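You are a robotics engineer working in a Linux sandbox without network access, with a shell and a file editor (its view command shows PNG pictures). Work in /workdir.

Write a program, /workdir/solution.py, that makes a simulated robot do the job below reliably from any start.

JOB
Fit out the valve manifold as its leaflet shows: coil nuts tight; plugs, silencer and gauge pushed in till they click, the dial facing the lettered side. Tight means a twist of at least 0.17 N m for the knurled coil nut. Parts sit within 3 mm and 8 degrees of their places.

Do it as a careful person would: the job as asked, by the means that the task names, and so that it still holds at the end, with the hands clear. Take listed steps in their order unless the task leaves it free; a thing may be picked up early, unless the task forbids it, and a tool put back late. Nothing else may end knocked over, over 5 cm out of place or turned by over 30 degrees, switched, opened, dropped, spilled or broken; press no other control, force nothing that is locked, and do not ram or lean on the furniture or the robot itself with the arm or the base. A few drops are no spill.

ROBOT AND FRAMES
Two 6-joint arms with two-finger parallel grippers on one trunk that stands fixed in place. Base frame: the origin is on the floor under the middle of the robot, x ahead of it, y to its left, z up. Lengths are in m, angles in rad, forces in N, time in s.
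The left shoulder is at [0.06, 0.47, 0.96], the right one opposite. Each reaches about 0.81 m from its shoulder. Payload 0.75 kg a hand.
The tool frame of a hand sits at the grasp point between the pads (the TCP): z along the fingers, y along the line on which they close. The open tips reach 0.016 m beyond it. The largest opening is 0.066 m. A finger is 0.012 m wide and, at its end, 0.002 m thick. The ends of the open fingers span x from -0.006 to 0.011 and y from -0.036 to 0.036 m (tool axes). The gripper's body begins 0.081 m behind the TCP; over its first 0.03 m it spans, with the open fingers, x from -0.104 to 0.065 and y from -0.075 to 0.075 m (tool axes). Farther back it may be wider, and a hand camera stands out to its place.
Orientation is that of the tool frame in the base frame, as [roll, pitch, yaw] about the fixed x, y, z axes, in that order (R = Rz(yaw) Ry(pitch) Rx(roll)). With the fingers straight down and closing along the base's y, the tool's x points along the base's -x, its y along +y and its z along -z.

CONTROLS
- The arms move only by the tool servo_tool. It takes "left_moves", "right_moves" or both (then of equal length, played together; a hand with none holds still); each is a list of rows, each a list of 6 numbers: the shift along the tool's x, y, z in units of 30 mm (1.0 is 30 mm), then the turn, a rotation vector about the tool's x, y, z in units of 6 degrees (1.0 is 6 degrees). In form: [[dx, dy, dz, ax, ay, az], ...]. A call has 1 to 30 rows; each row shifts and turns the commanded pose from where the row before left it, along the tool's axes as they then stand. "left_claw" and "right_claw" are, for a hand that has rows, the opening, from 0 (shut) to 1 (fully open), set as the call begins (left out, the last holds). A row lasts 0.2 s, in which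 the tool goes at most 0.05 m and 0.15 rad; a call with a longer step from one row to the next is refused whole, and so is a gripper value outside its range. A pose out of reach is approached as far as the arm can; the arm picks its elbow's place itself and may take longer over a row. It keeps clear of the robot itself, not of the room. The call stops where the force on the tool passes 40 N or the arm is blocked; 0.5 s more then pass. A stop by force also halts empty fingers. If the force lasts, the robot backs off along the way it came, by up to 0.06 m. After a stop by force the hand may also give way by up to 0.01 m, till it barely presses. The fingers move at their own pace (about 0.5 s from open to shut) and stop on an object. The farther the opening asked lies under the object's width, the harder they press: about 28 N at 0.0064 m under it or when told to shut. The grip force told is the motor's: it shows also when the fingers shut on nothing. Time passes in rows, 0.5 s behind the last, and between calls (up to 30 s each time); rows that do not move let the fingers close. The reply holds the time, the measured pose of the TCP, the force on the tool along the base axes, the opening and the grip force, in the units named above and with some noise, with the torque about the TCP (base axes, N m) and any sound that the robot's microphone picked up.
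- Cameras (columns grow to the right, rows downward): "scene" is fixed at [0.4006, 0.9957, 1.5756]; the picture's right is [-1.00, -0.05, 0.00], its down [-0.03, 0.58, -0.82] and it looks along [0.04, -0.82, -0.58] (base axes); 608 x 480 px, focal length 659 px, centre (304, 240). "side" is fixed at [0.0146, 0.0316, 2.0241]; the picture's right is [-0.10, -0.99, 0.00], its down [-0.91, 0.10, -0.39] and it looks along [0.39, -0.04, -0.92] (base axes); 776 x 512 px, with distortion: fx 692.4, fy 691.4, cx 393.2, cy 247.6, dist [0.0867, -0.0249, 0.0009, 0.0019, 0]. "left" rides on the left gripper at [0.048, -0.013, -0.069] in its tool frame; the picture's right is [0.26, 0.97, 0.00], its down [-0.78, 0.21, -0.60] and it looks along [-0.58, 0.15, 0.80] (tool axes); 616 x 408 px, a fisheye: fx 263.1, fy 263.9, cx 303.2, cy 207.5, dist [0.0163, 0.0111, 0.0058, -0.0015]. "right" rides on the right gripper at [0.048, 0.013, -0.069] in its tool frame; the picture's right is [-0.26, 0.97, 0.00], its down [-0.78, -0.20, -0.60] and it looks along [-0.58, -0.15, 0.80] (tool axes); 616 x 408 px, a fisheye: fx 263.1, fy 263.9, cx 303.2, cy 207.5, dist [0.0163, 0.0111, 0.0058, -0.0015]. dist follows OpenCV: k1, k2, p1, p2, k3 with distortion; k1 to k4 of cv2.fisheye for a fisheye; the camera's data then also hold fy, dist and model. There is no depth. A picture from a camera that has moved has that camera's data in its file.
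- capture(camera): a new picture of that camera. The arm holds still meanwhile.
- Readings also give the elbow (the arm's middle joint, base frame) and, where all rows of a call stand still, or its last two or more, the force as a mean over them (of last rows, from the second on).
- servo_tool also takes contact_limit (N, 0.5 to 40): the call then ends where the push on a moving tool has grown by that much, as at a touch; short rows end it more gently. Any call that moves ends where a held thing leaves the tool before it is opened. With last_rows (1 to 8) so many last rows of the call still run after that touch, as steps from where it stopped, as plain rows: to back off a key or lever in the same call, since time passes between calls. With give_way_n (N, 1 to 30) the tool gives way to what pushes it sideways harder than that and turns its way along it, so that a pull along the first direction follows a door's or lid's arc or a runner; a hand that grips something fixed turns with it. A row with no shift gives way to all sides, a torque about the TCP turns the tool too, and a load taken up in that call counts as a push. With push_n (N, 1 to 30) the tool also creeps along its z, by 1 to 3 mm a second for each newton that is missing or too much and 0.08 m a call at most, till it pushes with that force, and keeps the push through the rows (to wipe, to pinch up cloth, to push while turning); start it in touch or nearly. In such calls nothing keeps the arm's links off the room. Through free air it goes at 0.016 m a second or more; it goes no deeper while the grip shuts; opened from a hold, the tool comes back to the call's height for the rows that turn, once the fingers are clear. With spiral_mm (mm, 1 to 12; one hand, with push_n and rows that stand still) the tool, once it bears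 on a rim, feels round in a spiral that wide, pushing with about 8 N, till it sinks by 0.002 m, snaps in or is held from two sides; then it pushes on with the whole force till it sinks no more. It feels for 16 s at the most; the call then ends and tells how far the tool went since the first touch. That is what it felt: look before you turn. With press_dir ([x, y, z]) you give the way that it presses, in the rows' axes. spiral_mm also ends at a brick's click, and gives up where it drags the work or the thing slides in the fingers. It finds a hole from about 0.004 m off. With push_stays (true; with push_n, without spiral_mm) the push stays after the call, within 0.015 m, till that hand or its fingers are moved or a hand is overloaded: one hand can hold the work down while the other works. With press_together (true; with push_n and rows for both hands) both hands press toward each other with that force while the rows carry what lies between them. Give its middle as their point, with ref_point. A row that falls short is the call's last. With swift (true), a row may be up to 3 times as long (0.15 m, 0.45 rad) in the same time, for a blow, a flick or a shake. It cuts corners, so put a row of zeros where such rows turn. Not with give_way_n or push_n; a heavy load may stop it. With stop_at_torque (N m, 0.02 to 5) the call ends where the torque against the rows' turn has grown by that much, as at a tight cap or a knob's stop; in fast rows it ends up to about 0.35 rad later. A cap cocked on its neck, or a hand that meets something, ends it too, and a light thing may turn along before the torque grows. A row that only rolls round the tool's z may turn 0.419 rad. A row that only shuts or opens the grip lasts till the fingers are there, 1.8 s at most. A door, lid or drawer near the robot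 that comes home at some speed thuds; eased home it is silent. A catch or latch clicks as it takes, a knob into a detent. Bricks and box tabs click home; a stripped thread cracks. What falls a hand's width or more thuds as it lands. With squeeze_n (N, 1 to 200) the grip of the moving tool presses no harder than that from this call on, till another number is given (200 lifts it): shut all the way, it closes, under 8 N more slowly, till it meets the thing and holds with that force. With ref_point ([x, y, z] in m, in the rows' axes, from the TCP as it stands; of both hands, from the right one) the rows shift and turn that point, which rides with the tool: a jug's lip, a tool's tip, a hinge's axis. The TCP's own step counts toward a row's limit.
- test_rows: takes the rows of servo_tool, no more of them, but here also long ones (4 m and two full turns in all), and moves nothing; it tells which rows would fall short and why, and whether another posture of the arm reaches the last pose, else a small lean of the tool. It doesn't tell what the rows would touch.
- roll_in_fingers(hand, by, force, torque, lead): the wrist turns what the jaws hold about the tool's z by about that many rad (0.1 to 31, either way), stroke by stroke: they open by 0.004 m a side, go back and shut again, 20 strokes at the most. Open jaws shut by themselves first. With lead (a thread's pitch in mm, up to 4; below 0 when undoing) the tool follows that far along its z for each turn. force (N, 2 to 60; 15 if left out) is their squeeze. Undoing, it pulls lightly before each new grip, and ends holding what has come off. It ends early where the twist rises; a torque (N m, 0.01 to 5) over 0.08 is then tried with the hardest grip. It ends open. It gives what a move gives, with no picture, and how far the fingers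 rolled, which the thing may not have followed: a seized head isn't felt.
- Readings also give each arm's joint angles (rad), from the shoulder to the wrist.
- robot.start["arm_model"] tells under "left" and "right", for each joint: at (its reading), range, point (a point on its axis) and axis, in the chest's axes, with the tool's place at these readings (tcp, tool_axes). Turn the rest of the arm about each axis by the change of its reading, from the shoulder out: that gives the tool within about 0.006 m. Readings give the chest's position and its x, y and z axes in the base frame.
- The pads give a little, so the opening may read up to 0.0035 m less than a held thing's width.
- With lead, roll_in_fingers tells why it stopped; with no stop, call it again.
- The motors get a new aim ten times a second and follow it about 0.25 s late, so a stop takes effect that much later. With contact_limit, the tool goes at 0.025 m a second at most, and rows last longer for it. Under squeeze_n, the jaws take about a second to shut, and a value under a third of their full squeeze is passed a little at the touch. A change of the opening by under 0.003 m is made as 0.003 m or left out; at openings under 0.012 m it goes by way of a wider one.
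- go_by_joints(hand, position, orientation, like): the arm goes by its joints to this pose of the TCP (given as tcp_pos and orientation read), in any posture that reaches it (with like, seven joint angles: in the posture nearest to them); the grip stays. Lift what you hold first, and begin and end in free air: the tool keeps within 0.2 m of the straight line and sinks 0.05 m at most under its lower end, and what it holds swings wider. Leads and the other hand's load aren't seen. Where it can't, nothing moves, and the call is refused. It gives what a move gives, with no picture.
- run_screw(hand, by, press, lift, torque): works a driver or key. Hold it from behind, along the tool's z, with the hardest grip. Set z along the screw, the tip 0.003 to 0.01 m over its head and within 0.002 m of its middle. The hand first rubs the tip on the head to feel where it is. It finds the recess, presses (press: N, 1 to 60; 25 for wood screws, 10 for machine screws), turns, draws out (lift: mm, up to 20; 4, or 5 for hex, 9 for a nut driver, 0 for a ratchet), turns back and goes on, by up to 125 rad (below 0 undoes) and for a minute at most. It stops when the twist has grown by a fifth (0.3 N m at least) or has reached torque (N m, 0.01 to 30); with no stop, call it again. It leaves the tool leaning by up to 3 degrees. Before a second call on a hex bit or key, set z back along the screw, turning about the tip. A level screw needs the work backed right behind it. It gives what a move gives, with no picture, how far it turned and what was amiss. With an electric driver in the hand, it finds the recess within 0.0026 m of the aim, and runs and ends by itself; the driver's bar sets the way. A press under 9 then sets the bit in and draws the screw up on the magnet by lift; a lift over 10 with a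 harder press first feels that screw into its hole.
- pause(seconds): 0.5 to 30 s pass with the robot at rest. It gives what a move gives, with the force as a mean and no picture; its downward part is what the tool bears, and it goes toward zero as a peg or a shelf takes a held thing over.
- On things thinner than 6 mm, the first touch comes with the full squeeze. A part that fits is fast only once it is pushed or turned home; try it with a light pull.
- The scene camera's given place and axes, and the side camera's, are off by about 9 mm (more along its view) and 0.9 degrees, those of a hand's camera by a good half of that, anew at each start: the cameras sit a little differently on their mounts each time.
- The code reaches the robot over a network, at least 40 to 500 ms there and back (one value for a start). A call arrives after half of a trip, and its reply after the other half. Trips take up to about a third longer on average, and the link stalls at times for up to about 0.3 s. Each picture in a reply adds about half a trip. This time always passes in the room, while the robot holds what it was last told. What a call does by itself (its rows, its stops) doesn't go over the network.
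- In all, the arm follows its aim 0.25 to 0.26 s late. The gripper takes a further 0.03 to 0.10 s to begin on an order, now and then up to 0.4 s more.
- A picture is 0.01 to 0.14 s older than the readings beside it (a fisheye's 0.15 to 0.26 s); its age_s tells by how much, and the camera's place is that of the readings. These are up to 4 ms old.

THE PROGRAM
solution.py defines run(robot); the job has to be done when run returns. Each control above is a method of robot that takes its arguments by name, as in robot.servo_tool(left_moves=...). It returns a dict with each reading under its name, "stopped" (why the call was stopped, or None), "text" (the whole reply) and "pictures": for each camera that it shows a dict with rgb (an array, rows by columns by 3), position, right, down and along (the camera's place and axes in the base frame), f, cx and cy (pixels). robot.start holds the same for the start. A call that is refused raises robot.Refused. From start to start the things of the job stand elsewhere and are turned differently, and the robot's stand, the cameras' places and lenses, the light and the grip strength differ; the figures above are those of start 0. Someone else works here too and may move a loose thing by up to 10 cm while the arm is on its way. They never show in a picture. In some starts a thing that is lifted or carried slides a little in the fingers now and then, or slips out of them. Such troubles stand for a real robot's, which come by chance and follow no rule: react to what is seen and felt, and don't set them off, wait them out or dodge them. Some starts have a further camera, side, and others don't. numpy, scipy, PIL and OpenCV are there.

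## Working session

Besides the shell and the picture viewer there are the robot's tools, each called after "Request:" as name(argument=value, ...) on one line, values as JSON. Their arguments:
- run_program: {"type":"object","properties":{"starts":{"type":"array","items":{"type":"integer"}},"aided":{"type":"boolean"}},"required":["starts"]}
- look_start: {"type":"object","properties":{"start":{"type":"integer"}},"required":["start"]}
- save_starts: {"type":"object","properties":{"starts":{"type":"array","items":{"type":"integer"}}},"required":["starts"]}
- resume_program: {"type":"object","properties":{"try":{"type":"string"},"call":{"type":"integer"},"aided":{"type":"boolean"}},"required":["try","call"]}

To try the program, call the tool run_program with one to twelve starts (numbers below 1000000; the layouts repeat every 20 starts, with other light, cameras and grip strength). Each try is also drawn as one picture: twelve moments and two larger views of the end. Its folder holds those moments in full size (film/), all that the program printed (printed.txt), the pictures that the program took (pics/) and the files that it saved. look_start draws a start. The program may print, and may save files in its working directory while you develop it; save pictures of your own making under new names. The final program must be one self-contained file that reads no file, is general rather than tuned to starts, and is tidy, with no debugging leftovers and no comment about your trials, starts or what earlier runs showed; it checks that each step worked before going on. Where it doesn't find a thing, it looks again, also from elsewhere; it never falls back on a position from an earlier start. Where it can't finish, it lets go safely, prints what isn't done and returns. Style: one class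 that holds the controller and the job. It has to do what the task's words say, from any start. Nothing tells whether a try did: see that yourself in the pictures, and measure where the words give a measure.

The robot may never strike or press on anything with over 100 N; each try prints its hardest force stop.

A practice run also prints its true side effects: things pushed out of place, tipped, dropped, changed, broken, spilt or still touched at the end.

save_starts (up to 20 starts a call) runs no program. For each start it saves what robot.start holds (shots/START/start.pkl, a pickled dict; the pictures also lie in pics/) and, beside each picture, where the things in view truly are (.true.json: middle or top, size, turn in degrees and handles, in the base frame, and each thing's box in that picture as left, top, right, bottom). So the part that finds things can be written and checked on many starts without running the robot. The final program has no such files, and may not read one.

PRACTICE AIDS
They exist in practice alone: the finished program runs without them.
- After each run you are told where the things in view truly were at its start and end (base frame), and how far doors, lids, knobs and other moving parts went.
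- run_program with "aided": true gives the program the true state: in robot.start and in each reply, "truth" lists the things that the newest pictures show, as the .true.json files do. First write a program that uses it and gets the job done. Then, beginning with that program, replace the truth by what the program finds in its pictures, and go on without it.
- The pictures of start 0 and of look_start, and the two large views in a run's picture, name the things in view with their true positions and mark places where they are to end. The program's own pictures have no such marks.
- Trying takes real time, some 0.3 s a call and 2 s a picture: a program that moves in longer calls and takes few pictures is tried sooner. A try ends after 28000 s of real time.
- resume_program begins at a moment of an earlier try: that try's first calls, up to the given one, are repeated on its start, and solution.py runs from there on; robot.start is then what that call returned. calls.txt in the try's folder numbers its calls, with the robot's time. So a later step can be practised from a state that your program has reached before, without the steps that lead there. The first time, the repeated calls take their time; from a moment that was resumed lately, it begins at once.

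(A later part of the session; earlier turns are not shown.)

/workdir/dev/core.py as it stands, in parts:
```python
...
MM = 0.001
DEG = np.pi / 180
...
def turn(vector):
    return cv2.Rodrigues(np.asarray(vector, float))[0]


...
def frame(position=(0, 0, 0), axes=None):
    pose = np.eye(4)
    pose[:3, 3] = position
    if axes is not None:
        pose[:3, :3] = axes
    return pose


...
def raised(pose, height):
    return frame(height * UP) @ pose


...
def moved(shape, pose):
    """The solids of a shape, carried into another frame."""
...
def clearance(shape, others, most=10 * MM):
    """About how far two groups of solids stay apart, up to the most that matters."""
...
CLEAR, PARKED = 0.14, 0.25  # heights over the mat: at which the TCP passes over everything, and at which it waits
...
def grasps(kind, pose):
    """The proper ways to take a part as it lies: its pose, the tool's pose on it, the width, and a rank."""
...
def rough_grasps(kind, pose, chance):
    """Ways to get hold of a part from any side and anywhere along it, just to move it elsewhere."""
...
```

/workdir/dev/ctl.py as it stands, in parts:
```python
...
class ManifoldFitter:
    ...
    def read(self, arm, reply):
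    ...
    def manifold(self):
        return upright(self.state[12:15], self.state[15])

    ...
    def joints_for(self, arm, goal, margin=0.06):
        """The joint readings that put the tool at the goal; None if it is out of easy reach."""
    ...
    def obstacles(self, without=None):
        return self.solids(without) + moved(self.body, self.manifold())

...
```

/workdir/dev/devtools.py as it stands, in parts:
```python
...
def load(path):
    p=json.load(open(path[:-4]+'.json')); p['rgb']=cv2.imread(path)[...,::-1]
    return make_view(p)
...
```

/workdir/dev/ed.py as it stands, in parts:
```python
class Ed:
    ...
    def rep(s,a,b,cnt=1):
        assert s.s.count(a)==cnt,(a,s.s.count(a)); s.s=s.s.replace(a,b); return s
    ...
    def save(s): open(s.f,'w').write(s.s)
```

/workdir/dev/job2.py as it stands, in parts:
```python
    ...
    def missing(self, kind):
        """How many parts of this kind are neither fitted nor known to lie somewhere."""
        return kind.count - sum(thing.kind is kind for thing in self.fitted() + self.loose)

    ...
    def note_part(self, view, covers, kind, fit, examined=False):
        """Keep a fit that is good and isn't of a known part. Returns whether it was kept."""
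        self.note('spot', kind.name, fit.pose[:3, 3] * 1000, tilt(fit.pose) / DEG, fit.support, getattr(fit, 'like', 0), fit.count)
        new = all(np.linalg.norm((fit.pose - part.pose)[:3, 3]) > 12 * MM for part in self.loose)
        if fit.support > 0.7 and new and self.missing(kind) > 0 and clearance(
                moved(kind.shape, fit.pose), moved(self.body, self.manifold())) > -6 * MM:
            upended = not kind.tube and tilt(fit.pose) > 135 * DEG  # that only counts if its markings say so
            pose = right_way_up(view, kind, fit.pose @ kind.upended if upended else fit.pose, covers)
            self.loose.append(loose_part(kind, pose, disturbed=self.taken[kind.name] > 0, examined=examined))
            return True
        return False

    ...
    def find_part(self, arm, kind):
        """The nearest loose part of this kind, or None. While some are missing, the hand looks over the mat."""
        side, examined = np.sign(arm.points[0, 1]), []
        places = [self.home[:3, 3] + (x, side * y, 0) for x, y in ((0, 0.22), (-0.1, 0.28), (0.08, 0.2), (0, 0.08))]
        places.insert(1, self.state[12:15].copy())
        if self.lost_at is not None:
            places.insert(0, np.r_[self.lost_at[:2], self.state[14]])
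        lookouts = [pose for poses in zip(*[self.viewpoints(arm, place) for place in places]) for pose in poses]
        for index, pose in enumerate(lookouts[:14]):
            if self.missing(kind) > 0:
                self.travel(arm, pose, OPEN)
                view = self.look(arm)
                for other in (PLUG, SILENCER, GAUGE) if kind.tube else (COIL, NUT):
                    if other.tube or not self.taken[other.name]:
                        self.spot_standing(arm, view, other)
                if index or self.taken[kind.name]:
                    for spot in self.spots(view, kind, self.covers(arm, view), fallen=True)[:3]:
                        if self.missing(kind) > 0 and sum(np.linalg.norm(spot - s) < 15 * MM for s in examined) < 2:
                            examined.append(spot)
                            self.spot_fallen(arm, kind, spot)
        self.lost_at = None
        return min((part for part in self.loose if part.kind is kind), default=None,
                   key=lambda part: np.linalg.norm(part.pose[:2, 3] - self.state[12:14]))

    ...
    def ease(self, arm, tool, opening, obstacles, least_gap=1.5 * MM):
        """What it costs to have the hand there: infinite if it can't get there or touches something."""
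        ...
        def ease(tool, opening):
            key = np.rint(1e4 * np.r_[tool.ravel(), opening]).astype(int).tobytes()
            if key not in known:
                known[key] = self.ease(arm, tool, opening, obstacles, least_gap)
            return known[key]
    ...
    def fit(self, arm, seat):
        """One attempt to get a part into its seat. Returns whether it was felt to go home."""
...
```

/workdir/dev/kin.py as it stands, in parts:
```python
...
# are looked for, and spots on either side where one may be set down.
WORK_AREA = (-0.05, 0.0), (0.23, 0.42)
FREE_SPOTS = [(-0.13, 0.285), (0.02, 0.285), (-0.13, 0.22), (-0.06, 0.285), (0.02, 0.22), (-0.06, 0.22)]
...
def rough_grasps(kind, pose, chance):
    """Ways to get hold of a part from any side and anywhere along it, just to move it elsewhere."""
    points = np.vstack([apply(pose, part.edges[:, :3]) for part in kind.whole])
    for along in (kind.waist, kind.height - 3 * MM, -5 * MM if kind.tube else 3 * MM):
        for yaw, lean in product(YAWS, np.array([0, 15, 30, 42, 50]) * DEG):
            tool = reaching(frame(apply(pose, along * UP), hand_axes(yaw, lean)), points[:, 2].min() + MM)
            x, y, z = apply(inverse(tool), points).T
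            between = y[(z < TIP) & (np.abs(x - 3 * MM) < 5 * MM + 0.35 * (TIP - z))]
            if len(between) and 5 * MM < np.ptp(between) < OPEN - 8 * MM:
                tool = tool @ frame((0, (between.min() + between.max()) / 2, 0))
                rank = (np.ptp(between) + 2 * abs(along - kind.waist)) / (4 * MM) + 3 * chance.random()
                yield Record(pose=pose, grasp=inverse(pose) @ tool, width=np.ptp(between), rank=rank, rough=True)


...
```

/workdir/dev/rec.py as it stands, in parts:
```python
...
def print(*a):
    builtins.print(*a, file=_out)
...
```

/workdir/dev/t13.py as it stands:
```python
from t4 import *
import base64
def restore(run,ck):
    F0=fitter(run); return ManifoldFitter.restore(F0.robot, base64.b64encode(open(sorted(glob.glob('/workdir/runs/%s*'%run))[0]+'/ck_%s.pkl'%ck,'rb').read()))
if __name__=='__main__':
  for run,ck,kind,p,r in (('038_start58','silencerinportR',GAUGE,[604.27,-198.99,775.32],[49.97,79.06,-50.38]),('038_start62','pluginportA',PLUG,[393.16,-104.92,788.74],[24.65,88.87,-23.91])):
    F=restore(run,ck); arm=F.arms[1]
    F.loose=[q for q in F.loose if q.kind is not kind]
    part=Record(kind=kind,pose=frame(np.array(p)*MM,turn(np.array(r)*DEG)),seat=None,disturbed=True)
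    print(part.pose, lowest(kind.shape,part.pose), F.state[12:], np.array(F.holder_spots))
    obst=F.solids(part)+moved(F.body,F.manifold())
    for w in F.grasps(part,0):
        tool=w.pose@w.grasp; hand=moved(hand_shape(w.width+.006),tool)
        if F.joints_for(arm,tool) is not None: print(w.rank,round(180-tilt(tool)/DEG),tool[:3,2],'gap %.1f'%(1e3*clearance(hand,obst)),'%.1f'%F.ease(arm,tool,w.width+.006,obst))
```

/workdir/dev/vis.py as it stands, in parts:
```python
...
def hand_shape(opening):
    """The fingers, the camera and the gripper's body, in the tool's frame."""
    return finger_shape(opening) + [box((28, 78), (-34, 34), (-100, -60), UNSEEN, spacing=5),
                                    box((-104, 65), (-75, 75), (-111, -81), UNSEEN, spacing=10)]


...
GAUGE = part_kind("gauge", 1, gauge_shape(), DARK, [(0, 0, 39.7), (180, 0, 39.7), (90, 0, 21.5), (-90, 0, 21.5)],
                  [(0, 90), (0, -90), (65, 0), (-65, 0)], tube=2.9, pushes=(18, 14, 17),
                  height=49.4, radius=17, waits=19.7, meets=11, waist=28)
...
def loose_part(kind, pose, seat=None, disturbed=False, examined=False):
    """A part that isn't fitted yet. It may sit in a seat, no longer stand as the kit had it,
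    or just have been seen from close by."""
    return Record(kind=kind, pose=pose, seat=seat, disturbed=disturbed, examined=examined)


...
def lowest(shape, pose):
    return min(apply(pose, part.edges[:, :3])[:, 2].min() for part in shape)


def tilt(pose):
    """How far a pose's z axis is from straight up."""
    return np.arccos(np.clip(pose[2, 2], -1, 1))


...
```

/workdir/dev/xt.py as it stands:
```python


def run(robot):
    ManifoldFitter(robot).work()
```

```bash
cd /workdir/runs; grep -nE "^(DROP|FAILED|plan|fitting|Given|CHECK|Not done)" 040_start23/dbg.txt | cut -c1-150 | sed -n '/CHECKPOINT pluginportB/,$p'; awk 'NR>1180 && NR<1900' 040_start23/dbg.txt | grep -nE "^fit[0-9]+ (gauge|silencer)" | cut -c1-120 | head -60
```

```text
815:CHECKPOINT pluginportB call 458 clock 3254
816:plan True  0.47 [0.   0.   0.03 0.   3.14 0.  ] [ 0.59 -0.29  0.76] 0 -> [ 0.4  -0.13  0.8 ] 0
826:DROP silencer 0 [ 587. -290.  835.]
829:fitting the silencer in port R: the silencer slipped out of the fingers
856:plan True  26.74 [ 0.01  0.    0.02  0.   -2.27 -0.  ] [ 0.57 -0.41  0.74] 78 -> [ 0.4  -0.13  0.8 ] 0
867:DROP silencer 0 [ 569. -383.  798.]
870:fitting the silencer in port R: the silencer slipped out of the fingers
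898:plan True  26.64 [ 0.01 -0.    0.02  0.   -2.27  0.  ] [ 0.57 -0.4   0.75] 78 -> [ 0.4  -0.13  0.8 ] 0
941:plan True  1.04 [-0.    0.    0.03  0.    3.14  0.  ] [ 0.4  -0.13  0.8 ] 2 -> [ 0.4  -0.13  0.8 ] 0
958:CHECKPOINT silencerinportR call 531 clock 3498
959:plan True  6.98 [-0.    0.    0.04  0.    2.97 -0.  ] [ 0.59 -0.21  0.76] 0 -> [0.39 0.   0.8 ] 0
969:DROP gauge 1 [462. -75. 887.]
972:fitting the gauge in port P: the gauge slipped out of the fingers
1099:plan True  78.13 [-0.    0.01  0.03  1.76 -1.76  0.73] [ 0.64 -0.03  0.76] 84 -> [0.39 0.   0.8 ] 0
1109:DROP gauge 0 [612. -57. 819.]
1112:fitting the gauge in port P: the gauge slipped out of the fingers
1144:plan True  72.59 [ 0.    0.    0.04  2.03 -2.03  0.36] [ 0.64 -0.03  0.75] 61 -> [0.39 0.   0.8 ] 0
1397:plan False ROUGH 28.84 [-0.    0.    0.04  2.62  1.45 -0.35] [0.44 0.03 0.77] 0 -> [ 0.42 -0.32  0.76] 0
1400:fitting the gauge in port P: the gauge isn't where it was
1576:plan False ROUGH 28.17 [-0.    0.    0.04  2.62  1.46 -0.34] [0.43 0.04 0.77] 0 -> [ 0.42 -0.32  0.76] 0
1579:fitting the gauge in port P: the gauge isn't where it was
1769:plan False ROUGH 29.33 [-0.    0.    0.04  2.67  1.36 -0.35] [0.44 0.04 0.77] 0 -> [ 0.42 -0.32  0.76] 0
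1772:fitting the gauge in port P: the gauge isn't where it was
1873:plan True  88.2 [ 0.   -0.01  0.03 -1.7  -1.7  -0.79] [0.38 0.   0.8 ] 67 -> [0.39 0.   0.8 ] 0
1882:fitting the gauge in port P: the right arm was stopped: stopped in row 4 (right hand): the force on the tool passed its limit at 46 N (the readin
1885:plan True  82.13 [ 0.   -0.01  0.03 -1.7   1.7   0.79] [ 0.38 -0.01  0.8 ] 64 -> [0.39 0.   0.8 ] 0
1888:fitting the gauge in port P: the gauge isn't where it was
1907:plan False ROUGH 22.57 [ 0.01  0.    0.03 -1.68 -1.18  1.81] [ 0.38 -0.01  0.8 ] 86 -> [ 0.4  -0.31  0.76] 86
1940:plan True  82.73 [ 0.01 -0.    0.03 -0.   -2.27  0.  ] [ 0.4  -0.31  0.76] 89 -> [0.39 0.   0.8 ] 0
1974:plan True  9.44 [ 0.   -0.    0.04  0.    3.14  0.  ] [0.39 0.   0.8 ] 1 -> [0.39 0.   0.8 ] 0
1996:CHECKPOINT gaugeinportP call 876 clock 282
37:fit192 gauge sup 0.26 0.85 123 [310.06 -63.87 755.9 ] [ 52.38 -55.64 -77.05]
39:fit193 gauge sup 0.25 0.67 131 [ 310.11 -115.97  755.11] [  7.52 -86.8  -53.77]
48:fit194 gauge sup 0.83 0.84 106 [384.04   1.94 795.08] [-43.02  59.21 -75.67]
52:fit195 gauge sup 0.43 0.65 114 [302.64 -21.3  747.48] [-37.64   7.29 174.72]
54:fit196 gauge sup 0.46 0.63 114 [302.05  43.51 748.67] [  36.79   27.41 -169.74]
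70:fit197 gauge sup 0.23 0.39 70 [ 726.35 -341.06  753.09] [-32.78 -42.72 -17.93]
72:fit198 gauge sup 0.2 0.39 154 [ 730.55 -300.41  751.71] [  64.81   47.08 -150.69]
95:fit199 gauge sup 0.42 0.63 114 [308.18 -79.29 736.18] [  24.26   27.86 -173.7 ]
102:fit200 gauge sup 0.57 1.0 60 [278.74 110.28 771.9 ] [ 43.95 -22.83   9.03]
104:fit201 gauge sup 0.43 0.86 114 [304.33  80.5  742.63] [  37.8    63.74 -152.4 ]
113:fit202 gauge sup 0.49 0.96 114 [294.8  235.32 752.7 ] [  44.81   74.7  -136.92]
126:fit203 gauge sup 0.29 0.83 108 [ 307.94 -233.69  760.28] [-54.31 -51.8   78.54]
128:fit204 gauge sup 0.28 0.63 126 [ 309.91 -200.5   754.77] [-39.36 -66.67  70.94]
144:fit205 gauge sup 0.26 0.86 123 [311.55 -98.88 755.05] [ 45.55 -54.27 -78.32]
160:fit206 gauge sup 0.19 0.29 83 [ 589.54 -329.84  744.51] [ 39.19 -21.32 -90.49]
200:fit207 gauge sup 0.24 0.51 124 [ 311.07 -223.86  754.06] [ 49.83 -51.22 -79.07]
202:fit208 gauge sup 0.36 0.72 75 [306.66 -99.63 773.06] [ 74.65 -15.19 -71.5 ]
211:fit209 gauge sup 0.64 0.69 175 [383.44  -0.48 801.71] [56.63 39.21 82.12]
219:fit210 gauge sup 0.0 0.0 38 [435.67  33.27 766.13] [  -0.07   -0.03 -147.99]
237:fit211 gauge sup 0.26 0.9 123 [311.79  -2.24 753.48] [ 51.09 -52.52 -78.84]
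246:fit212 gauge sup 0.64 0.65 176 [383.34  -0.55 801.9 ] [57.19 39.34 81.88]
248:fit213 gauge sup 0.64 0.65 176 [383.34  -0.54 801.89] [57.19 39.34 81.88]
257:fit214 gauge sup 0.39 0.86 66 [289.29  84.6  747.29] [ 33.94   8.07 -81.39]
273:fit215 gauge sup 0.67 0.71 161 [383.42   0.01 802.25] [58.39 39.47 81.17]
284:fit216 gauge sup 0.23 0.35 70 [ 731.28 -321.13  749.73] [-23.05 -44.86 -14.03]
286:fit217 gauge sup 0.19 0.36 151 [ 731.87 -298.81  750.19] [  65.67   49.07 -148.23]
302:fit218 gauge sup 0.25 0.84 123 [311.65 -88.87 753.24] [ 54.   -50.12 -78.52]
306:fit219 gauge sup 0.56 1.0 60 [278.27 116.84 773.02] [ 53.37 -22.38  11.06]
308:fit220 gauge sup 0.43 0.87 114 [308.33  77.9  735.35] [  39.1    55.46 -157.13]
325:fit221 gauge sup 0.38 0.66 70 [ 305.93 -209.    742.8 ] [ -5.48 -16.99  -0.85]
327:fit222 gauge sup 0.42 0.64 116 [ 306.52 -193.98  738.52] [-25.66  28.76 172.95]
343:fit223 gauge sup 0.37 0.87 70 [ 300.81 -117.22  739.3 ] [-12.82 -12.31  -1.61]
359:fit224 gauge sup 0.18 0.28 85 [ 584.14 -329.1   741.11] [ 30.04 -12.7  -90.34]
398:fit225 gauge sup 0.0 0.0 42 [434.62  37.62 766.18] [   0.03   -0.05 -148.21]
416:fit226 gauge sup 0.29 0.86 91 [300.66 -14.73 740.82] [-28.55 -13.4   -3.3 ]
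425:fit227 gauge sup 0.63 0.64 176 [383.48  -0.77 801.7 ] [56.72 38.71 81.89]
427:fit228 gauge sup 0.65 0.64 173 [383.45  -0.74 801.57] [56.86 39.   81.99]
434:fit229 gauge sup 0.43 1.0 118 [277.8  154.79 745.16] [ 29.4   -3.05 -13.32]
450:fit230 gauge sup 0.66 0.71 164 [383.13  -0.16 802.58] [58.61 39.91 81.19]
459:fit231 gauge sup 0.18 0.33 151 [ 730.39 -294.55  751.23] [  66.35   48.45 -148.27]
461:fit232 gauge sup 0.07 0.12 136 [ 659.59 -335.98  784.41] [161.69  -4.77  40.38]
479:fit233 gauge sup 0.42 0.83 114 [299.07 -80.27 737.86] [  20.74   46.59 -169.02]
481:fit234 gauge sup 0.37 0.8 70 [ 300.21 -131.45  735.73] [-24.27 -13.7   -3.  ]
490:fit235 gauge sup 0.52 1.0 106 [283.72 118.03 759.95] [  31.89   66.12 -154.46]
492:fit236 gauge sup 0.43 0.87 114 [307.13  49.32 737.2 ] [  42.16    5.06 -174.42]
500:fit237 gauge sup 0.46 1.0 70 [274.99 205.75 736.94] [ 35.64  -8.68 -81.69]
513:fit238 gauge sup 0.25 0.64 129 [ 308.95 -221.07  758.19] [-20.92 -75.86  63.64]
515:fit239 gauge sup 0.37 0.77 70 [ 299.   -212.59  739.6 ] [-11.67 -13.65  -1.73]
529:fit240 gauge sup 0.25 0.83 124 [311.68 -97.11 753.24] [ 51.28 -51.11 -79.67]
583:fit241 gauge sup 0.3 0.82 122 [ 309.39 -127.33  764.42] [ 51.54 -45.24 -81.93]
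585:fit242 gauge sup 0.42 0.64 116 [ 306.64 -124.34  741.12] [  20.03   53.56 -166.33]
591:fit243 gauge sup 0.0 0.0 41 [436.94  38.45 766.23] [  -0.14   -0.05 -144.2 ]
609:fit244 gauge sup 0.26 0.89 123 [312.05  -3.97 753.61] [ 51.94 -50.48 -79.38]
618:fit245 gauge sup 0.64 0.64 177 [383.21  -0.87 801.84] [57.1  39.35 82.03]
620:fit246 gauge sup 0.64 0.64 177 [383.21  -0.87 801.84] [57.1  39.35 82.03]
629:fit247 gauge sup 0.34 0.87 112 [306.69  80.76 760.36] [ 61.98 -33.66 -80.99]
646:fit248 gauge sup 0.26 0.37 114 [ 734.42 -328.54  745.11] [-65.42  21.88 154.98]
648:fit249 gauge sup 0.2 0.32 129 [ 728.19 -314.68  752.3 ] [  66.32   44.99 -151.09]
657:fit250 gauge sup 0.14 0.34 118 [373.3  -53.52 781.26] [-16.15  13.83 176.94]
673:fit251 gauge sup 0.24 0.82 121 [310.54 -86.71 754.85] [ 58.19 -48.02 -80.39]
```

```bash
cd /workdir/dev; grep -n "def hand_shape" -A16 vis.py; grep -n "def lowest" -A5 *.py | head -8; cat t4.py | head -30; cat > t18.py <<'E'
from t13 import *
F=restore('040_start6','silencerinportR'); arm=F.arms[1]
F.loose=[q for q in F.loose if q.kind is not GAUGE]
for p in ([712.69,-199.04,748.06],[694,-199,751]):
    pose=frame(np.array(p)*MM,turn(np.array([-46.77,-82.15,-46.29])*DEG))
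    part=loose_part(GAUGE,pose,disturbed=True)
    obst=F.obstacles(part)
    print(pose, F.state[12:])
    for w in grasps(GAUGE,pose):
        tool=w.pose@w.grasp; hand=moved(hand_shape(round(w.width+.006,3)),tool)
        j=F.joints_for(arm,tool)
        if j is not None: print(w.rank,round(180-tilt(tool)/DEG),tool[:3,2],'gap %.1f'%(1e3*clearance(hand,obst)),'floor %.1f'%(1e3*(lowest(hand[-2:],np.eye(4))-F.state[14])),F.joints_for(arm, raised(tool, F.state[14] + CLEAR - tool[2, 3]), 0.03) is not None,'%.1f'%F.ease(arm,tool,w.width+.006,obst))
    for w in rough_grasps(GAUGE,pose,np.random.default_rng(0)):
        tool=w.pose@w.grasp; hand=moved(hand_shape(round(w.width+.006,3)),tool)
        j=F.joints_for(arm,tool)
        if j is not None: print('R',round(w.rank),round(180-tilt(tool)/DEG),tool[:3,2],'gap %.1f'%(1e3*clearance(hand,obst)),'floor %.1f'%(1e3*(lowest(hand[-2:],np.eye(4))-F.state[14])),F.joints_for(arm, raised(tool, F.state[14] + CLEAR - tool[2, 3]), 0.03) is not None,'%.1f'%F.ease(arm,tool,w.width+.006,obst))
E
python3 t18.py | head -70
```

```text
114:def hand_shape(opening):
115-    """The fingers, the camera and the gripper's body, in the tool's frame."""
116-    return finger_shape(opening) + [box((28, 78), (-34, 34), (-100, -60), UNSEEN, spacing=5),
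117-                                    box((-104, 65), (-75, 75), (-111, -81), UNSEEN, spacing=10)]
118-
119-
120-def coil_shape():
121-    return [box((-15.75, 15.75), (-14.75, 14.75), (0, 36.05), DARK, creases=UNSEEN),
122-            box((15.75, 29.3), (-11.45, 11.45), (6.2, 30.1), BRASS, creases=UNSEEN),
123-            box((-15.8, -15.75), (-10.2, 10.2), (12.5, 25), LIGHT, creases=UNSEEN),
124-            disc(0, 0, -0.02, 6.83, DARK, sides=20), disc(0, 0, 36.05, 6.83, DARK, sides=20)]
125-
126-
127-def turned_shape(tint, *tiers):
128-    """A round part, from tiers of (heights, radii)."""
129-    return [drum(0, 0, heights, radii, tint, sides=56, creases=UNSEEN, spacing=1) for heights, radii in tiers]
130-
core.py:487:def lowest(shape, pose):
core.py-488-    return min(apply(pose, part.edges[:, :3])[:, 2].min() for part in shape)
core.py-489-
core.py-490-
core.py-491-def tilt(pose):
core.py-492-    """How far a pose's z axis is from straight up."""
--
vis.py:208:def lowest(shape, pose):
# offline: standing detection + likeness on recorded views
import sys,time,glob
from devtools import *
exec(open('../solution.py').read().split('import pickle, traceback')[0])
np.set_printoptions(precision=2,suppress=True,linewidth=170)
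def fitter(run):
    d=sorted(glob.glob('/workdir/runs/%s*'%run))[0]
    class R: pass
    r=R(); r.start=pickle.load(open(d+'/log.pkl','rb'))[0][2]; r.log=[]
    F=ManifoldFitter(r); F.home=upright((.55,-.03,.745),0); return F
if __name__=='__main__':
  for run,ks in (('026',(0,1,2,3,4,5,6,7,11)),('012',range(0,12))):
    V=run_views(run); F=fitter(run)
    for k in ks:
        v=V[k]; F.state=V[k+1].meta['state'] if k<8 else v.meta['state']; arm=F.arms[v.meta['arm']=='right']
        F.loose=[];F.holder_spots=[]; out=[]
        F.note=lambda *a: out.append('%s %d,%d %.2f/%.2f'%(a[1][-4:],*a[2][:2],a[4],a[5]))
        t=time.time()
        for kind in (PLUG,SILENCER,GAUGE) if arm.name=='right' else (COIL,NUT): F.spot_standing(arm,v,kind)
        print(run,k,'%.0fs'%(time.time()-t),' | '.join(out))
[[-0.01  0.86 -0.51  0.71]
 [ 0.01  0.51  0.86 -0.2 ]
 [ 1.    0.   -0.02  0.75]
 [ 0.    0.    0.    1.  ]] [ 0.43 -0.06  0.75  0.01]
R 12 50 [ 0.77 -0.   -0.64] gap -10.9 floor -11.9 True inf
R 14 42 [ 0.65  0.17 -0.74] gap -5.9 floor 2.3 True inf
R 15 50 [ 0.74  0.2  -0.64] gap -7.3 floor -11.9 True inf
R 21 42 [ 0.67  0.   -0.74] gap -5.9 floor 2.3 True inf
R 20 50 [ 0.77 -0.   -0.64] gap -16.4 floor -11.9 True inf
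R 19 42 [ 0.65  0.17 -0.74] gap -5.9 floor 2.3 True inf
R 21 50 [ 0.74  0.2  -0.64] gap -7.3 floor -11.9 True inf
[[-0.01  0.86 -0.51  0.69]
 [ 0.01  0.51  0.86 -0.2 ]
 [ 1.    0.   -0.02  0.75]
 [ 0.    0.    0.    1.  ]] [ 0.43 -0.06  0.75  0.01]
R 10 42 [ 0.67  0.   -0.74] gap -7.8 floor 5.2 True inf
R 12 50 [ 0.77 -0.   -0.64] gap -10.2 floor -9.0 True inf
R 15 30 [ 0.48  0.13 -0.87] gap 10.0 floor 26.6 True 25.4
R 14 42 [ 0.65  0.17 -0.74] gap -7.8 floor 5.2 True inf
R 15 50 [ 0.74  0.2  -0.64] gap -8.1 floor -9.0 True inf
R 16 50 [ 0.38  0.66 -0.64] gap -13.7 floor -9.0 True inf
R 21 30 [ 0.5   0.   -0.87] gap 10.0 floor 26.3 True 33.5
R 21 42 [ 0.67  0.   -0.74] gap -7.8 floor 5.2 True inf
R 20 50 [ 0.77 -0.   -0.64] gap -13.2 floor -9.0 True inf
R 22 30 [ 0.48  0.13 -0.87] gap 10.0 floor 26.3 True 18.3
R 19 42 [ 0.65  0.17 -0.74] gap -7.8 floor 5.2 True inf
R 21 50 [ 0.74  0.2  -0.64] gap -8.1 floor -9.0 True inf
R 19 50 [ 0.74 -0.2  -0.64] gap -3.3 floor -9.0 True inf
R 32 42 [ 0.67  0.   -0.74] gap -7.8 floor 5.3 True inf
R 33 50 [ 0.77 -0.   -0.64] gap -9.5 floor -9.0 True inf
R 30 42 [ 0.33  0.58 -0.74] gap -7.8 floor 5.3 True inf
R 31 50 [ 0.38  0.66 -0.64] gap -13.1 floor -9.0 True inf
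```

```bash
cd /workdir/dev; cp job2.py old/job2_c10a.py; cp kin.py old/kin_c10a.py; cat ed.py; python3 - <<'E'
from ed import Ed
Ed('kin.py').rep("WORK_AREA = (-0.05, 0.0), (0.23, 0.42)","WORK_AREA = (-0.025, 0.0), (0.2, 0.42)").rep("np.array([0, 15, 30, 42, 50]) * DEG","np.array([0, 15, 29, 36, 43, 50]) * DEG").save()
Ed('job2.py').rep("""        if fit.support > 0.7 and new and self.missing(kind) > 0 and clearance(
                moved(kind.shape, fit.pose), moved(self.body, self.manifold())) > -6 * MM:
""","""        solid = (lowest(kind.shape, fit.pose) > self.state[14] - 18 * MM
                 and clearance(moved(kind.shape, fit.pose), moved(self.body, self.manifold())) > -7 * MM)
        if fit.support > 0.7 and new and solid and self.missing(kind) > 0:
""".replace("solid","possible")).rep("""                        if self.missing(kind) > 0 and sum(np.linalg.norm(spot - s) < 15 * MM for s in examined) < 2:
""","""                        fresh = sum(np.linalg.norm(spot - other) < 15 * MM for other in examined) < 2
                        if self.missing(kind) > 0 and fresh and len(examined) < 10:
""").save()
E
sh mk.sh job1.py job2.py xt.py; python3 t18.py | grep -v inf; cat geo.py | sed -n 1,150p
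```

```text
class Ed:
    def __init__(s,f): s.f=f; s.s=open(f).read()
    def rep(s,a,b,cnt=1):
        assert s.s.count(a)==cnt,(a,s.s.count(a)); s.s=s.s.replace(a,b); return s
    def between(s,a,b,new):
        i=s.s.index(a); j=s.s.index(b,i) if b else len(s.s); s.s=s.s[:i]+new+s.s[j:]; return s
    def save(s): open(s.f,'w').write(s.s)
[[-0.01  0.86 -0.51  0.71]
 [ 0.01  0.51  0.86 -0.2 ]
 [ 1.    0.   -0.02  0.75]
 [ 0.    0.    0.    1.  ]] [ 0.43 -0.06  0.75  0.01]
[[-0.01  0.86 -0.51  0.69]
 [ 0.01  0.51  0.86 -0.2 ]
 [ 1.    0.   -0.02  0.75]
 [ 0.    0.    0.    1.  ]] [ 0.43 -0.06  0.75  0.01]
R 10 36 [ 0.59  0.   -0.81] gap 2.7 floor 15.7 True 31.8
R 14 29 [ 0.47  0.13 -0.87] gap 10.0 floor 28.4 True 30.8
R 15 36 [ 0.57  0.15 -0.81] gap 2.7 floor 15.7 True 15.5
R 20 36 [ 0.59  0.   -0.81] gap 2.7 floor 15.7 True 18.5
R 20 29 [ 0.47  0.13 -0.87] gap 10.0 floor 28.1 True 23.1
R 20 36 [ 0.57  0.15 -0.81] gap 2.7 floor 15.7 True 15.6
"""Fit out a valve manifold: coils, coil nuts, blanking plugs, silencer and gauge."""
from collections import Counter
from functools import lru_cache
from itertools import permutations, product
from types import SimpleNamespace as Record

import cv2
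import numpy as np
from scipy.ndimage import map_coordinates
from scipy.spatial.transform import Rotation

MM = 0.001
DEG = np.pi / 180
UP = np.array([0.0, 0.0, 1.0])
YAWS = np.arange(24) * 15 * DEG


# ---------------------------------------------------------------- rigid motions

def turn(vector):
    return cv2.Rodrigues(np.asarray(vector, float))[0]


def turn_of(matrix):
    return Rotation.from_matrix(matrix).as_rotvec()


def frame(position=(0, 0, 0), axes=None):
    pose = np.eye(4)
    pose[:3, 3] = position
    if axes is not None:
        pose[:3, :3] = axes
    return pose


def inverse(pose):
    return frame(-pose[:3, :3].T @ pose[:3, 3], pose[:3, :3].T)


def apply(pose, points):
    return np.asarray(points, float) @ pose[:3, :3].T + pose[:3, 3]


def nudge(step):
    """The pose that a small shift and turn (six numbers) stand for."""
    return frame(step[:3], turn(step[3:]))


def step_of(pose):
    return np.r_[pose[:3, 3], turn_of(pose[:3, :3])]


def unit(vectors):
    return vectors / np.maximum(np.linalg.norm(vectors, axis=-1, keepdims=True), 1e-12)


def wrap(angle, period=2 * np.pi):
    return (angle + period / 2) % period - period / 2


def heading(pose):
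    return np.arctan2(pose[1, 0], pose[0, 0])


def raised(pose, height):
    return frame(height * UP) @ pose


def upright(position, yaw):
    return frame(position, turn([0, 0, yaw]))


def untwisted(pose, like):
    """The pose, turned about its own z axis so as to come nearest to another."""
    return pose @ upright((0, 0, 0), heading(inverse(pose) @ like))


# ---------------------------------------------------------------- pictures

def make_view(picture):
    """A picture with its lens, its reported place and its colour channels."""
    rgb = np.asarray(picture["rgb"], np.float32)
    red, green, blue = cv2.split(cv2.GaussianBlur(rgb, (0, 0), 0.7))
    grey = (red + green + blue) / 3
    channels = np.stack([grey, -grey, blue - red, red - green, (red + green) / 2 - blue, grey])
    axes = np.array([picture["right"], picture["down"], picture["along"]], float).T
    view = Record(
        rgb=rgb, grey=grey, channels=channels, size=np.array(grey.shape[::-1]),
        focal=np.array([picture["f"], picture.get("fy", picture["f"])]),
        centre=np.array([picture["cx"], picture["cy"]]), model=picture.get("model"),
        dist=np.asarray(picture.get("dist", np.zeros(5)), float),
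        pose=frame(picture["position"], Rotation.from_matrix(axes).as_matrix()))
    view.masks = {}
    view.contrast = 0.05 * cv2.GaussianBlur(grey, (0, 0), 2.5) + 2.0
    return view


def project(view, points):
    """Pixels of points that are given in the camera's frame."""
    x, y, z = np.moveaxis(np.asarray(points, float), -1, 0)
    k = view.dist
    if view.model == "fisheye":
        radius = np.maximum(np.hypot(x, y), 1e-12)
        angle = np.arctan2(radius, z)
        a2 = angle ** 2
        scale = angle * (1 + a2 * (k[0] + a2 * (k[1] + a2 * (k[2] + a2 * k[3])))) / radius
        u, v = x * scale, y * scale
    else:
        x, y = x / np.maximum(z, 1e-3), y / np.maximum(z, 1e-3)
        r2 = np.minimum(x * x + y * y, 1.5)
        scale = 1 + r2 * (k[0] + r2 * (k[1] + r2 * k[4]))
        u = x * scale + 2 * k[2] * x * y + k[3] * (r2 + 2 * x * x)
        v = y * scale + k[2] * (r2 + 2 * y * y) + 2 * k[3] * x * y
    return np.stack([u, v], -1) * view.focal + view.centre


def rays(view, pixels):
    """Unit rays, in the camera's frame, through pixels."""
    aim = (np.asarray(pixels, float) - view.centre) / view.focal
    flat = aim.copy()
    for _ in range(8):
        if view.model == "fisheye":
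            angle = np.maximum(np.linalg.norm(flat, axis=-1, keepdims=True), 1e-9)
            ray = np.concatenate([flat * np.sin(angle) / angle, np.cos(angle)], -1)
        else:
            ray = np.concatenate([flat, np.ones_like(flat[..., :1])], -1)
        flat += aim - (project(view, ray) - view.centre) / view.focal
    return unit(ray)


def in_picture(view, pixels, margin=4):
    inside = np.all((pixels > margin) & (pixels < view.size - 1 - margin), axis=-1)
    if view.model == "fisheye":
        inside &= np.linalg.norm(pixels - view.centre, axis=-1) < 1.1 * view.focal[0] - margin
    return inside


# ---------------------------------------------------------------- shapes

LIGHT, DARK, BLUE, RED, BRASS, ANY, UNSEEN = range(7)


def solid(foot, head, tint, round_sides=False, creases=ANY, spacing=2.0):
    """A convex solid between two outlines (mm), with points along its edges."""
    foot, head = np.asarray(foot, float) * MM, np.asarray(head, float) * MM
    middle = (foot.mean(0) + head.mean(0)) / 2
    following = np.roll(np.arange(len(foot)), -1)
    normals = unit(np.vstack([np.cross(foot[following] - foot + head[following] - head, head - foot),
                              [np.cross(cap[1] - cap[0], cap[2] - cap[1]) for cap in (foot, head)]]))
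    anchors = np.vstack([foot, foot[:1], head[:1]])
```

```bash
cd /workdir/dev; cat vis.py | sed -n 1,113p; sed -n 131,165p vis.py; sed -n 187,220p vis.py
```

```text
# ---------------------------------------------------------------- fitting shapes to pictures

def pixel_rates(view, seen, pose):
    """How far each edge point moves along its normal for each small move of the shape."""
    points = apply(pose, seen.points)
    rates = np.stack([np.sum((project(view, points + 1e-5 * axis) - seen.pixels) * seen.normals, 1)
                      for axis in pose[:3, :3].T], 1) / 1e-5
    return np.c_[rates, np.cross(seen.points, rates)]


def refine(view, shape, pose, guess, covariance, covers=(), reaches=(4, 3, 2, 1.5)):
    """Pull a shape's pose onto the picture's edges; the guess holds it by its covariance."""
    prior = np.linalg.inv(covariance)
    evidence, support, count = np.zeros((6, 6)), 0.0, 0
    for reach in reaches:
        seen = outline(view, shape, pose, covers)
        count = len(seen.points)
        if count < 12:
            return Record(pose=guess, covariance=covariance, evidence=0 * evidence, support=0.0, count=count)
        offsets, clarity = match_edges(view, seen, reach)
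        rates = pixel_rates(view, seen, pose)
        drift, step = step_of(inverse(guess) @ pose), np.zeros(6)
        for width in (reach, reach / 2, max(reach / 4, 0.5)):
            weights = clarity / (1 + ((offsets - rates @ step) / width) ** 2) ** 2
            evidence = rates.T @ (rates * weights[:, None])
            step = np.linalg.solve(evidence + prior, rates.T @ (weights * offsets) - prior @ drift)
        support = float(np.mean(np.minimum(2 * clarity, 1) * (np.abs(offsets - rates @ step) < 0.9)))
        pose = pose @ nudge(step)
    return Record(pose=pose, covariance=np.linalg.inv(evidence + prior), evidence=evidence,
                  support=support, count=count)


def slopes(view):
    if not hasattr(view, "slopes"):
        smooth = [cv2.GaussianBlur(channel, (0, 0), 1.2) for channel in view.channels]
        view.slopes = np.stack([np.stack(np.gradient(s)[::-1], -1) / view.contrast[..., None] for s in smooth])
    return view.slopes


def slide(view, shape, pose, radius, covers=(), keep=1):
    """The best few poses that a shift across the picture, by up to radius pixels, gives."""
    seen = outline(view, shape, pose, covers)
    if len(seen.points) < 12:
        return []
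    some = slice(None, None, len(seen.points) // 300 + 1)
    steps = np.arange(-(radius // 2), radius // 2 + 1) * 2
    shifts = np.stack(np.meshgrid(steps, steps), -1)
    spots = np.clip(np.rint(seen.pixels[some] + shifts[:, :, None]).astype(int), 0, view.size - 1)
    drop = -np.sum(slopes(view)[seen.tints[some], spots[..., 1], spots[..., 0]] * seen.normals[some], -1)
    scores = np.clip(np.where(seen.tints[some] == ANY, 0.5 * np.abs(drop), drop), -0.3, 1).mean(-1).astype(np.float32)
    peaks = np.argwhere(scores >= cv2.dilate(scores, np.ones((5, 5), np.uint8)))
    peaks = sorted(peaks, key=lambda peak: -scores[tuple(peak)])[:keep]
    middle = apply(pose, seen.points.mean(0))
    aim = project(view, middle)
    return [(scores[tuple(peak)],
             frame(rays(view, aim + shifts[tuple(peak)]) * np.linalg.norm(middle) - middle) @ pose) for peak in peaks]


def locate(view, shape, guess, covariance, covers=(), radius=12, variants=None, tries=2):
    """Search round a guess (or variants of it) and refine the likeliest matches."""
    found = [match for pose in variants or [guess] for match in slide(view, shape, pose, radius, covers, tries)]
    found = [pose for _, pose in sorted(found, key=lambda match: -match[0])[:tries]] or [guess]
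    fits = [refine(view, shape, pose, guess, covariance, covers) for pose in found]
    return max(fits, key=lambda fit: fit.support)


def spread(shift, angle):
    return np.diag(np.r_[np.broadcast_to(shift, 3) * MM, np.broadcast_to(angle, 3) * DEG] ** 2)


# ---------------------------------------------------------------- the kit, in mm

PORTS = {"P": (-30, 66, 3), "A": (-30, 18, 4), "B": (-30, -24, 4), "R": (-30, -66, 5)}
STEMS = [(22, 56), (22, 0), (22, -56)]
BLOCK_TOP, PORT_TOP, STEM_TOP = 40, 51.3, 85
HOLDER_RIM = np.array([25, 29, 0]) * MM  # how far the holder of the push-in parts reaches beyond them


def manifold_shape():
    shape = [box((-54, 54), (-108, 108), (0, 7.8), DARK, creases=UNSEEN, spacing=3),
             box((-47.7, 47.5), (-87.8, 87.8), (7.8, BLOCK_TOP), ANY, spacing=3),
             box((-9, 9), (87.8, 100), (15, 32), UNSEEN, creases=UNSEEN)]
    for x, y, bore in PORTS.values():
        shape += [drum(x, y, (BLOCK_TOP, 49.5), bore + 4.3, ANY, sides=20, creases=UNSEEN),
                  drum(x, y, (49.5, PORT_TOP), bore + 5.2, BLUE, creases=UNSEEN),
                  disc(x, y, PORT_TOP, bore + 0.2, ANY, sides=16)]
    for x, y in STEMS:
        shape += [drum(x, y, (BLOCK_TOP, 73.8), 6.4, ANY, creases=UNSEEN),
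                  drum(x, y, (73.8, 76), (6.4, 3), UNSEEN, sides=12, creases=UNSEEN),
                  drum(x, y, (76, STEM_TOP), 3, ANY, sides=12, creases=UNSEEN)]
        shape += [box((x - 13.7, x + 13.7), (y + side * 16, y + side * 20), (BLOCK_TOP, 44), DARK, creases=UNSEEN)
                  for side in (-1, 1)]
    return shape


def finger_shape(opening):
    """Both fingers in the tool's frame: the wedges that show sharp edges, and the bulk behind."""
    shape = []
    for side in (1, -1):
        def section(x, y, z):
            return [(a, side * (opening / MM / 2 + b), z)
                    for a, b in ((x[0], y[0]), (x[1], y[0]), (x[1], y[1]), (x[0], y[1]))]
        root = section((-22.6, 19), (5.75, 26.7), -40)
        wedge = solid(section((-2.1, 7.8), (0.05, 1.7), 16.6), root, DARK, creases=UNSEEN)
        wedge.edges[wedge.edges[:, 2] < -34 * MM, 12] = UNSEEN
        shape += [wedge, solid(section((-22.6, 23), (5.75, 30), -40), section((-30, 32), (7, 40), -90),
                               UNSEEN, creases=UNSEEN)]
    return shape


@lru_cache(maxsize=None)

def nut_shape():
    return (turned_shape(BRASS, ((0, 2.3), 8.4), ((2.3, 4), (10.5, 12)), ((4, 12), 12), ((12, 13.3), (12, 10.6)))
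            + [disc(0, 0, -0.02, 8.3, ANY, sides=48), disc(0, 0, -0.04, 4.2, DARK, sides=20),
               disc(0, 0, 13.3, 4.2, DARK, sides=20)])


def plug_shape():
    return turned_shape(RED, ((0.15, 3.15), 7.8), ((3.15, 17.6), 6.4), ((17.6, 19.9), 7.86))


def silencer_shape():
    return turned_shape(BRASS, ((0, 5.8), 9.28), ((5.8, 28.65), 8.37), ((28.65, 35.6), (8.37, 5.97)))


def gauge_shape():
    return [box((-5.7, 5.7), (-5.7, 5.7), (0.1, 11), BRASS, creases=UNSEEN),
            drum(29.5, 0, (-11.1, 10.4), 19.87, DARK, sides=48, lying=True, creases=UNSEEN),
            drum(29.5, 0, (-11.15, -11.1), 18.2, LIGHT, sides=48, lying=True, creases=UNSEEN)]


def part_kind(name, count, shape, tint, grips, rests, tube=0, pushes=(), **sizes):
    """Grips: (turn, offset along x, width) for each way to take it; a round part has just one.
    Rests: the turns about x and y with which it can lie. Tube: the radius of its push-in end.
    Pushes: the forces (N) with which to push that home, one after the other.
    Sizes: its height and half width, how high its foot waits above the mat, how far above its
    seat it first meets the manifold, and how high over its foot the fingers take it."""
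    whole = shape + (turned_shape(RED if tint == RED else BRASS, ((-11, 0), tube)) if tube else [])
    return Record(name=name, count=count, shape=shape, whole=whole, tint=tint, tube=tube, pushes=pushes,
                  round=len(grips) == 1,
                  grips=[(yaw * DEG, offset * MM, width * MM) for yaw, offset, width in grips],
                  rests=[frame(axes=turn([x * DEG, y * DEG, 0])) for x, y in rests],
                  **{key: value * MM for key, value in sizes.items()})




def seat_for(kind, name, x, y, z):
    return Record(kind=kind, name=name, pose=frame(np.array([x, y, z]) * MM), setups=setups(1 if kind.tube else 0),
                  approached=False, clicked=False, filled=False)


def loose_part(kind, pose, seat=None, disturbed=False, examined=False):
    """A part that isn't fitted yet. It may sit in a seat, no longer stand as the kit had it,
    or just have been seen from close by."""
    return Record(kind=kind, pose=pose, seat=seat, disturbed=disturbed, examined=examined)


def leaflet():
    """The seats on the manifold, in the order in which the leaflet fills them."""
    seats = [seat_for(kind, "%s %d" % (kind.name, 3 - i), *STEMS[i], z)
             for kind, z in ((COIL, BLOCK_TOP + 0.5), (NUT, 77.3)) for i in (2, 1, 0)]
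    return seats + [seat_for(kind, "%s in port %s" % (kind.name, port), *PORTS[port][:2], PORT_TOP + 1)
                    for kind, port in ((PLUG, "A"), (PLUG, "B"), (SILENCER, "R"), (GAUGE, "P"))]


def lowest(shape, pose):
    return min(apply(pose, part.edges[:, :3])[:, 2].min() for part in shape)


def tilt(pose):
    """How far a pose's z axis is from straight up."""
    return np.arccos(np.clip(pose[2, 2], -1, 1))


def resting(kind, rest, spot, yaw):
    """The pose of a part that lies that way with its middle over a spot on a surface."""
    pose = upright(spot, yaw) @ rest @ frame(-kind.height / 2 * UP)
    return raised(pose, spot[2] - lowest(kind.whole, pose))
```

```bash
cd /workdir; ls shots/0 shots/0/pics; python3 - <<'E'
import json,glob
j=json.load(open(glob.glob('/workdir/shots/0/pics/*side*.true.json')[0]))
print(json.dumps(j)[:1500])
for s in range(20):
    for f in glob.glob('/workdir/shots/%d/pics/*.true.json'%s):
        j=json.load(open(f)); T=j if isinstance(j,list) else j.get('things',j)
        for t in T:
            if 'leaflet' in str(t.get('name','')): print(s,f.split('/')[-1][:10],t.get('box'),end=' | ')
E
```

```text
shots/0:
pics
start.pkl

shots/0/pics:
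000_left.json
000_left.png
000_left.true.json
000_right.json
000_right.png
000_right.true.json
000_scene.json
000_scene.png
000_scene.true.json
000_side.json
000_side.png
000_side.true.json
{"time_s": 0.0, "things": [{"name": "solenoid coil", "centre": [0.572, 0.267, 0.766], "size": [0.03, 0.046, 0.037], "yaw": -20.0, "tilt": 0, "foot_top_z": [0.748, 0.785], "box": [240, 235, 268, 259]}, {"name": "solenoid coil", "centre": [0.577, 0.193, 0.766], "size": [0.03, 0.046, 0.037], "yaw": -98.0, "tilt": 0, "foot_top_z": [0.748, 0.785], "box": [281, 227, 301, 255]}, {"name": "solenoid coil", "centre": [0.571, 0.121, 0.766], "size": [0.03, 0.046, 0.037], "yaw": -170.0, "tilt": 0, "foot_top_z": [0.748, 0.785], "box": [314, 228, 341, 253]}, {"name": "knurled coil nut", "centre": [0.49, 0.26, 0.755], "size": [0.023, 0.023, 0.014], "yaw": -90.0, "tilt": 0, "foot_top_z": [0.748, 0.762], "box": [252, 280, 266, 294]}, {"name": "knurled coil nut", "centre": [0.49, 0.194, 0.755], "size": [0.023, 0.023, 0.014], "yaw": -90.0, "tilt": 0, "foot_top_z": [0.748, 0.762], "box": [287, 277, 300, 290]}, {"name": "knurled coil nut", "centre": [0.49, 0.128, 0.755], "size": [0.023, 0.023, 0.014], "yaw": -90.0, "tilt": 0, "foot_top_z": [0.748, 0.762], "box": [320, 274, 334, 287]}, {"name": "pressure gauge", "centre": [0.59, -0.21, 0.787], "size": [0.04, 0.022, 0.061], "yaw": -90.0, "tilt": 0, "foot_top_z": [0.757, 0.818], "box": [484, 198, 506, 218]}, {"name": "blanking plug", "centre": [0.52, -0.21, 0.772], "size": [0.016, 0.016, 0.031], "yaw": -90.0, "tilt": 0, "foot_top_z": [0.757, 0.788], "box": [494, 239, 504, 251]}, {"name": "blanking plug", "centre": [0.52, -0.29, 0.772], "size": [0.016
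4 000_side.t [104, 100, 305, 359] | 4 000_scene. [390, 110, 608, 480] | 4 000_right. [208, 252, 497, 450] | 4 000_left.t [89, 248, 208, 383] | 15 000_side.t [427, 110, 678, 348] | 15 000_scene. [5, 65, 184, 334] | 15 000_right. [234, 242, 521, 441] | 15 000_left.t [-9, 217, 213, 412] | 
```

```bash
cd /workdir; python3 - <<'E'
import cv2,glob,numpy as np,re
ims=[]
for d in sorted(glob.glob('runs/038_*'))+['runs/040_start27','runs/040_start9','runs/040_start31']:
    L=open(d+'/dbg.txt').read()
    m=re.findall(r'^fit(\d+) (?:silencer|plug) sup',L,re.M)
    ms=re.findall(r'^fit(\d+) silencer sup',L,re.M)
    n=(ms or m)[0]
    im=cv2.imread('%s/fit%s.jpg'%(d,n))
    im=cv2.resize(im[0:560,200:1100],None,fx=0.5,fy=0.5,interpolation=cv2.INTER_AREA)
    cv2.putText(im,d[9:],(5,270),0,0.6,(0,0,255),2); ims.append(im)
ims+= [np.zeros_like(ims[0])]*(-len(ims)%4)
cv2.imwrite('/tmp/a.jpg',np.vstack([np.hstack(ims[i:i+4]) for i in range(0,len(ims),4)]))
E
```

```text
(no output)
```

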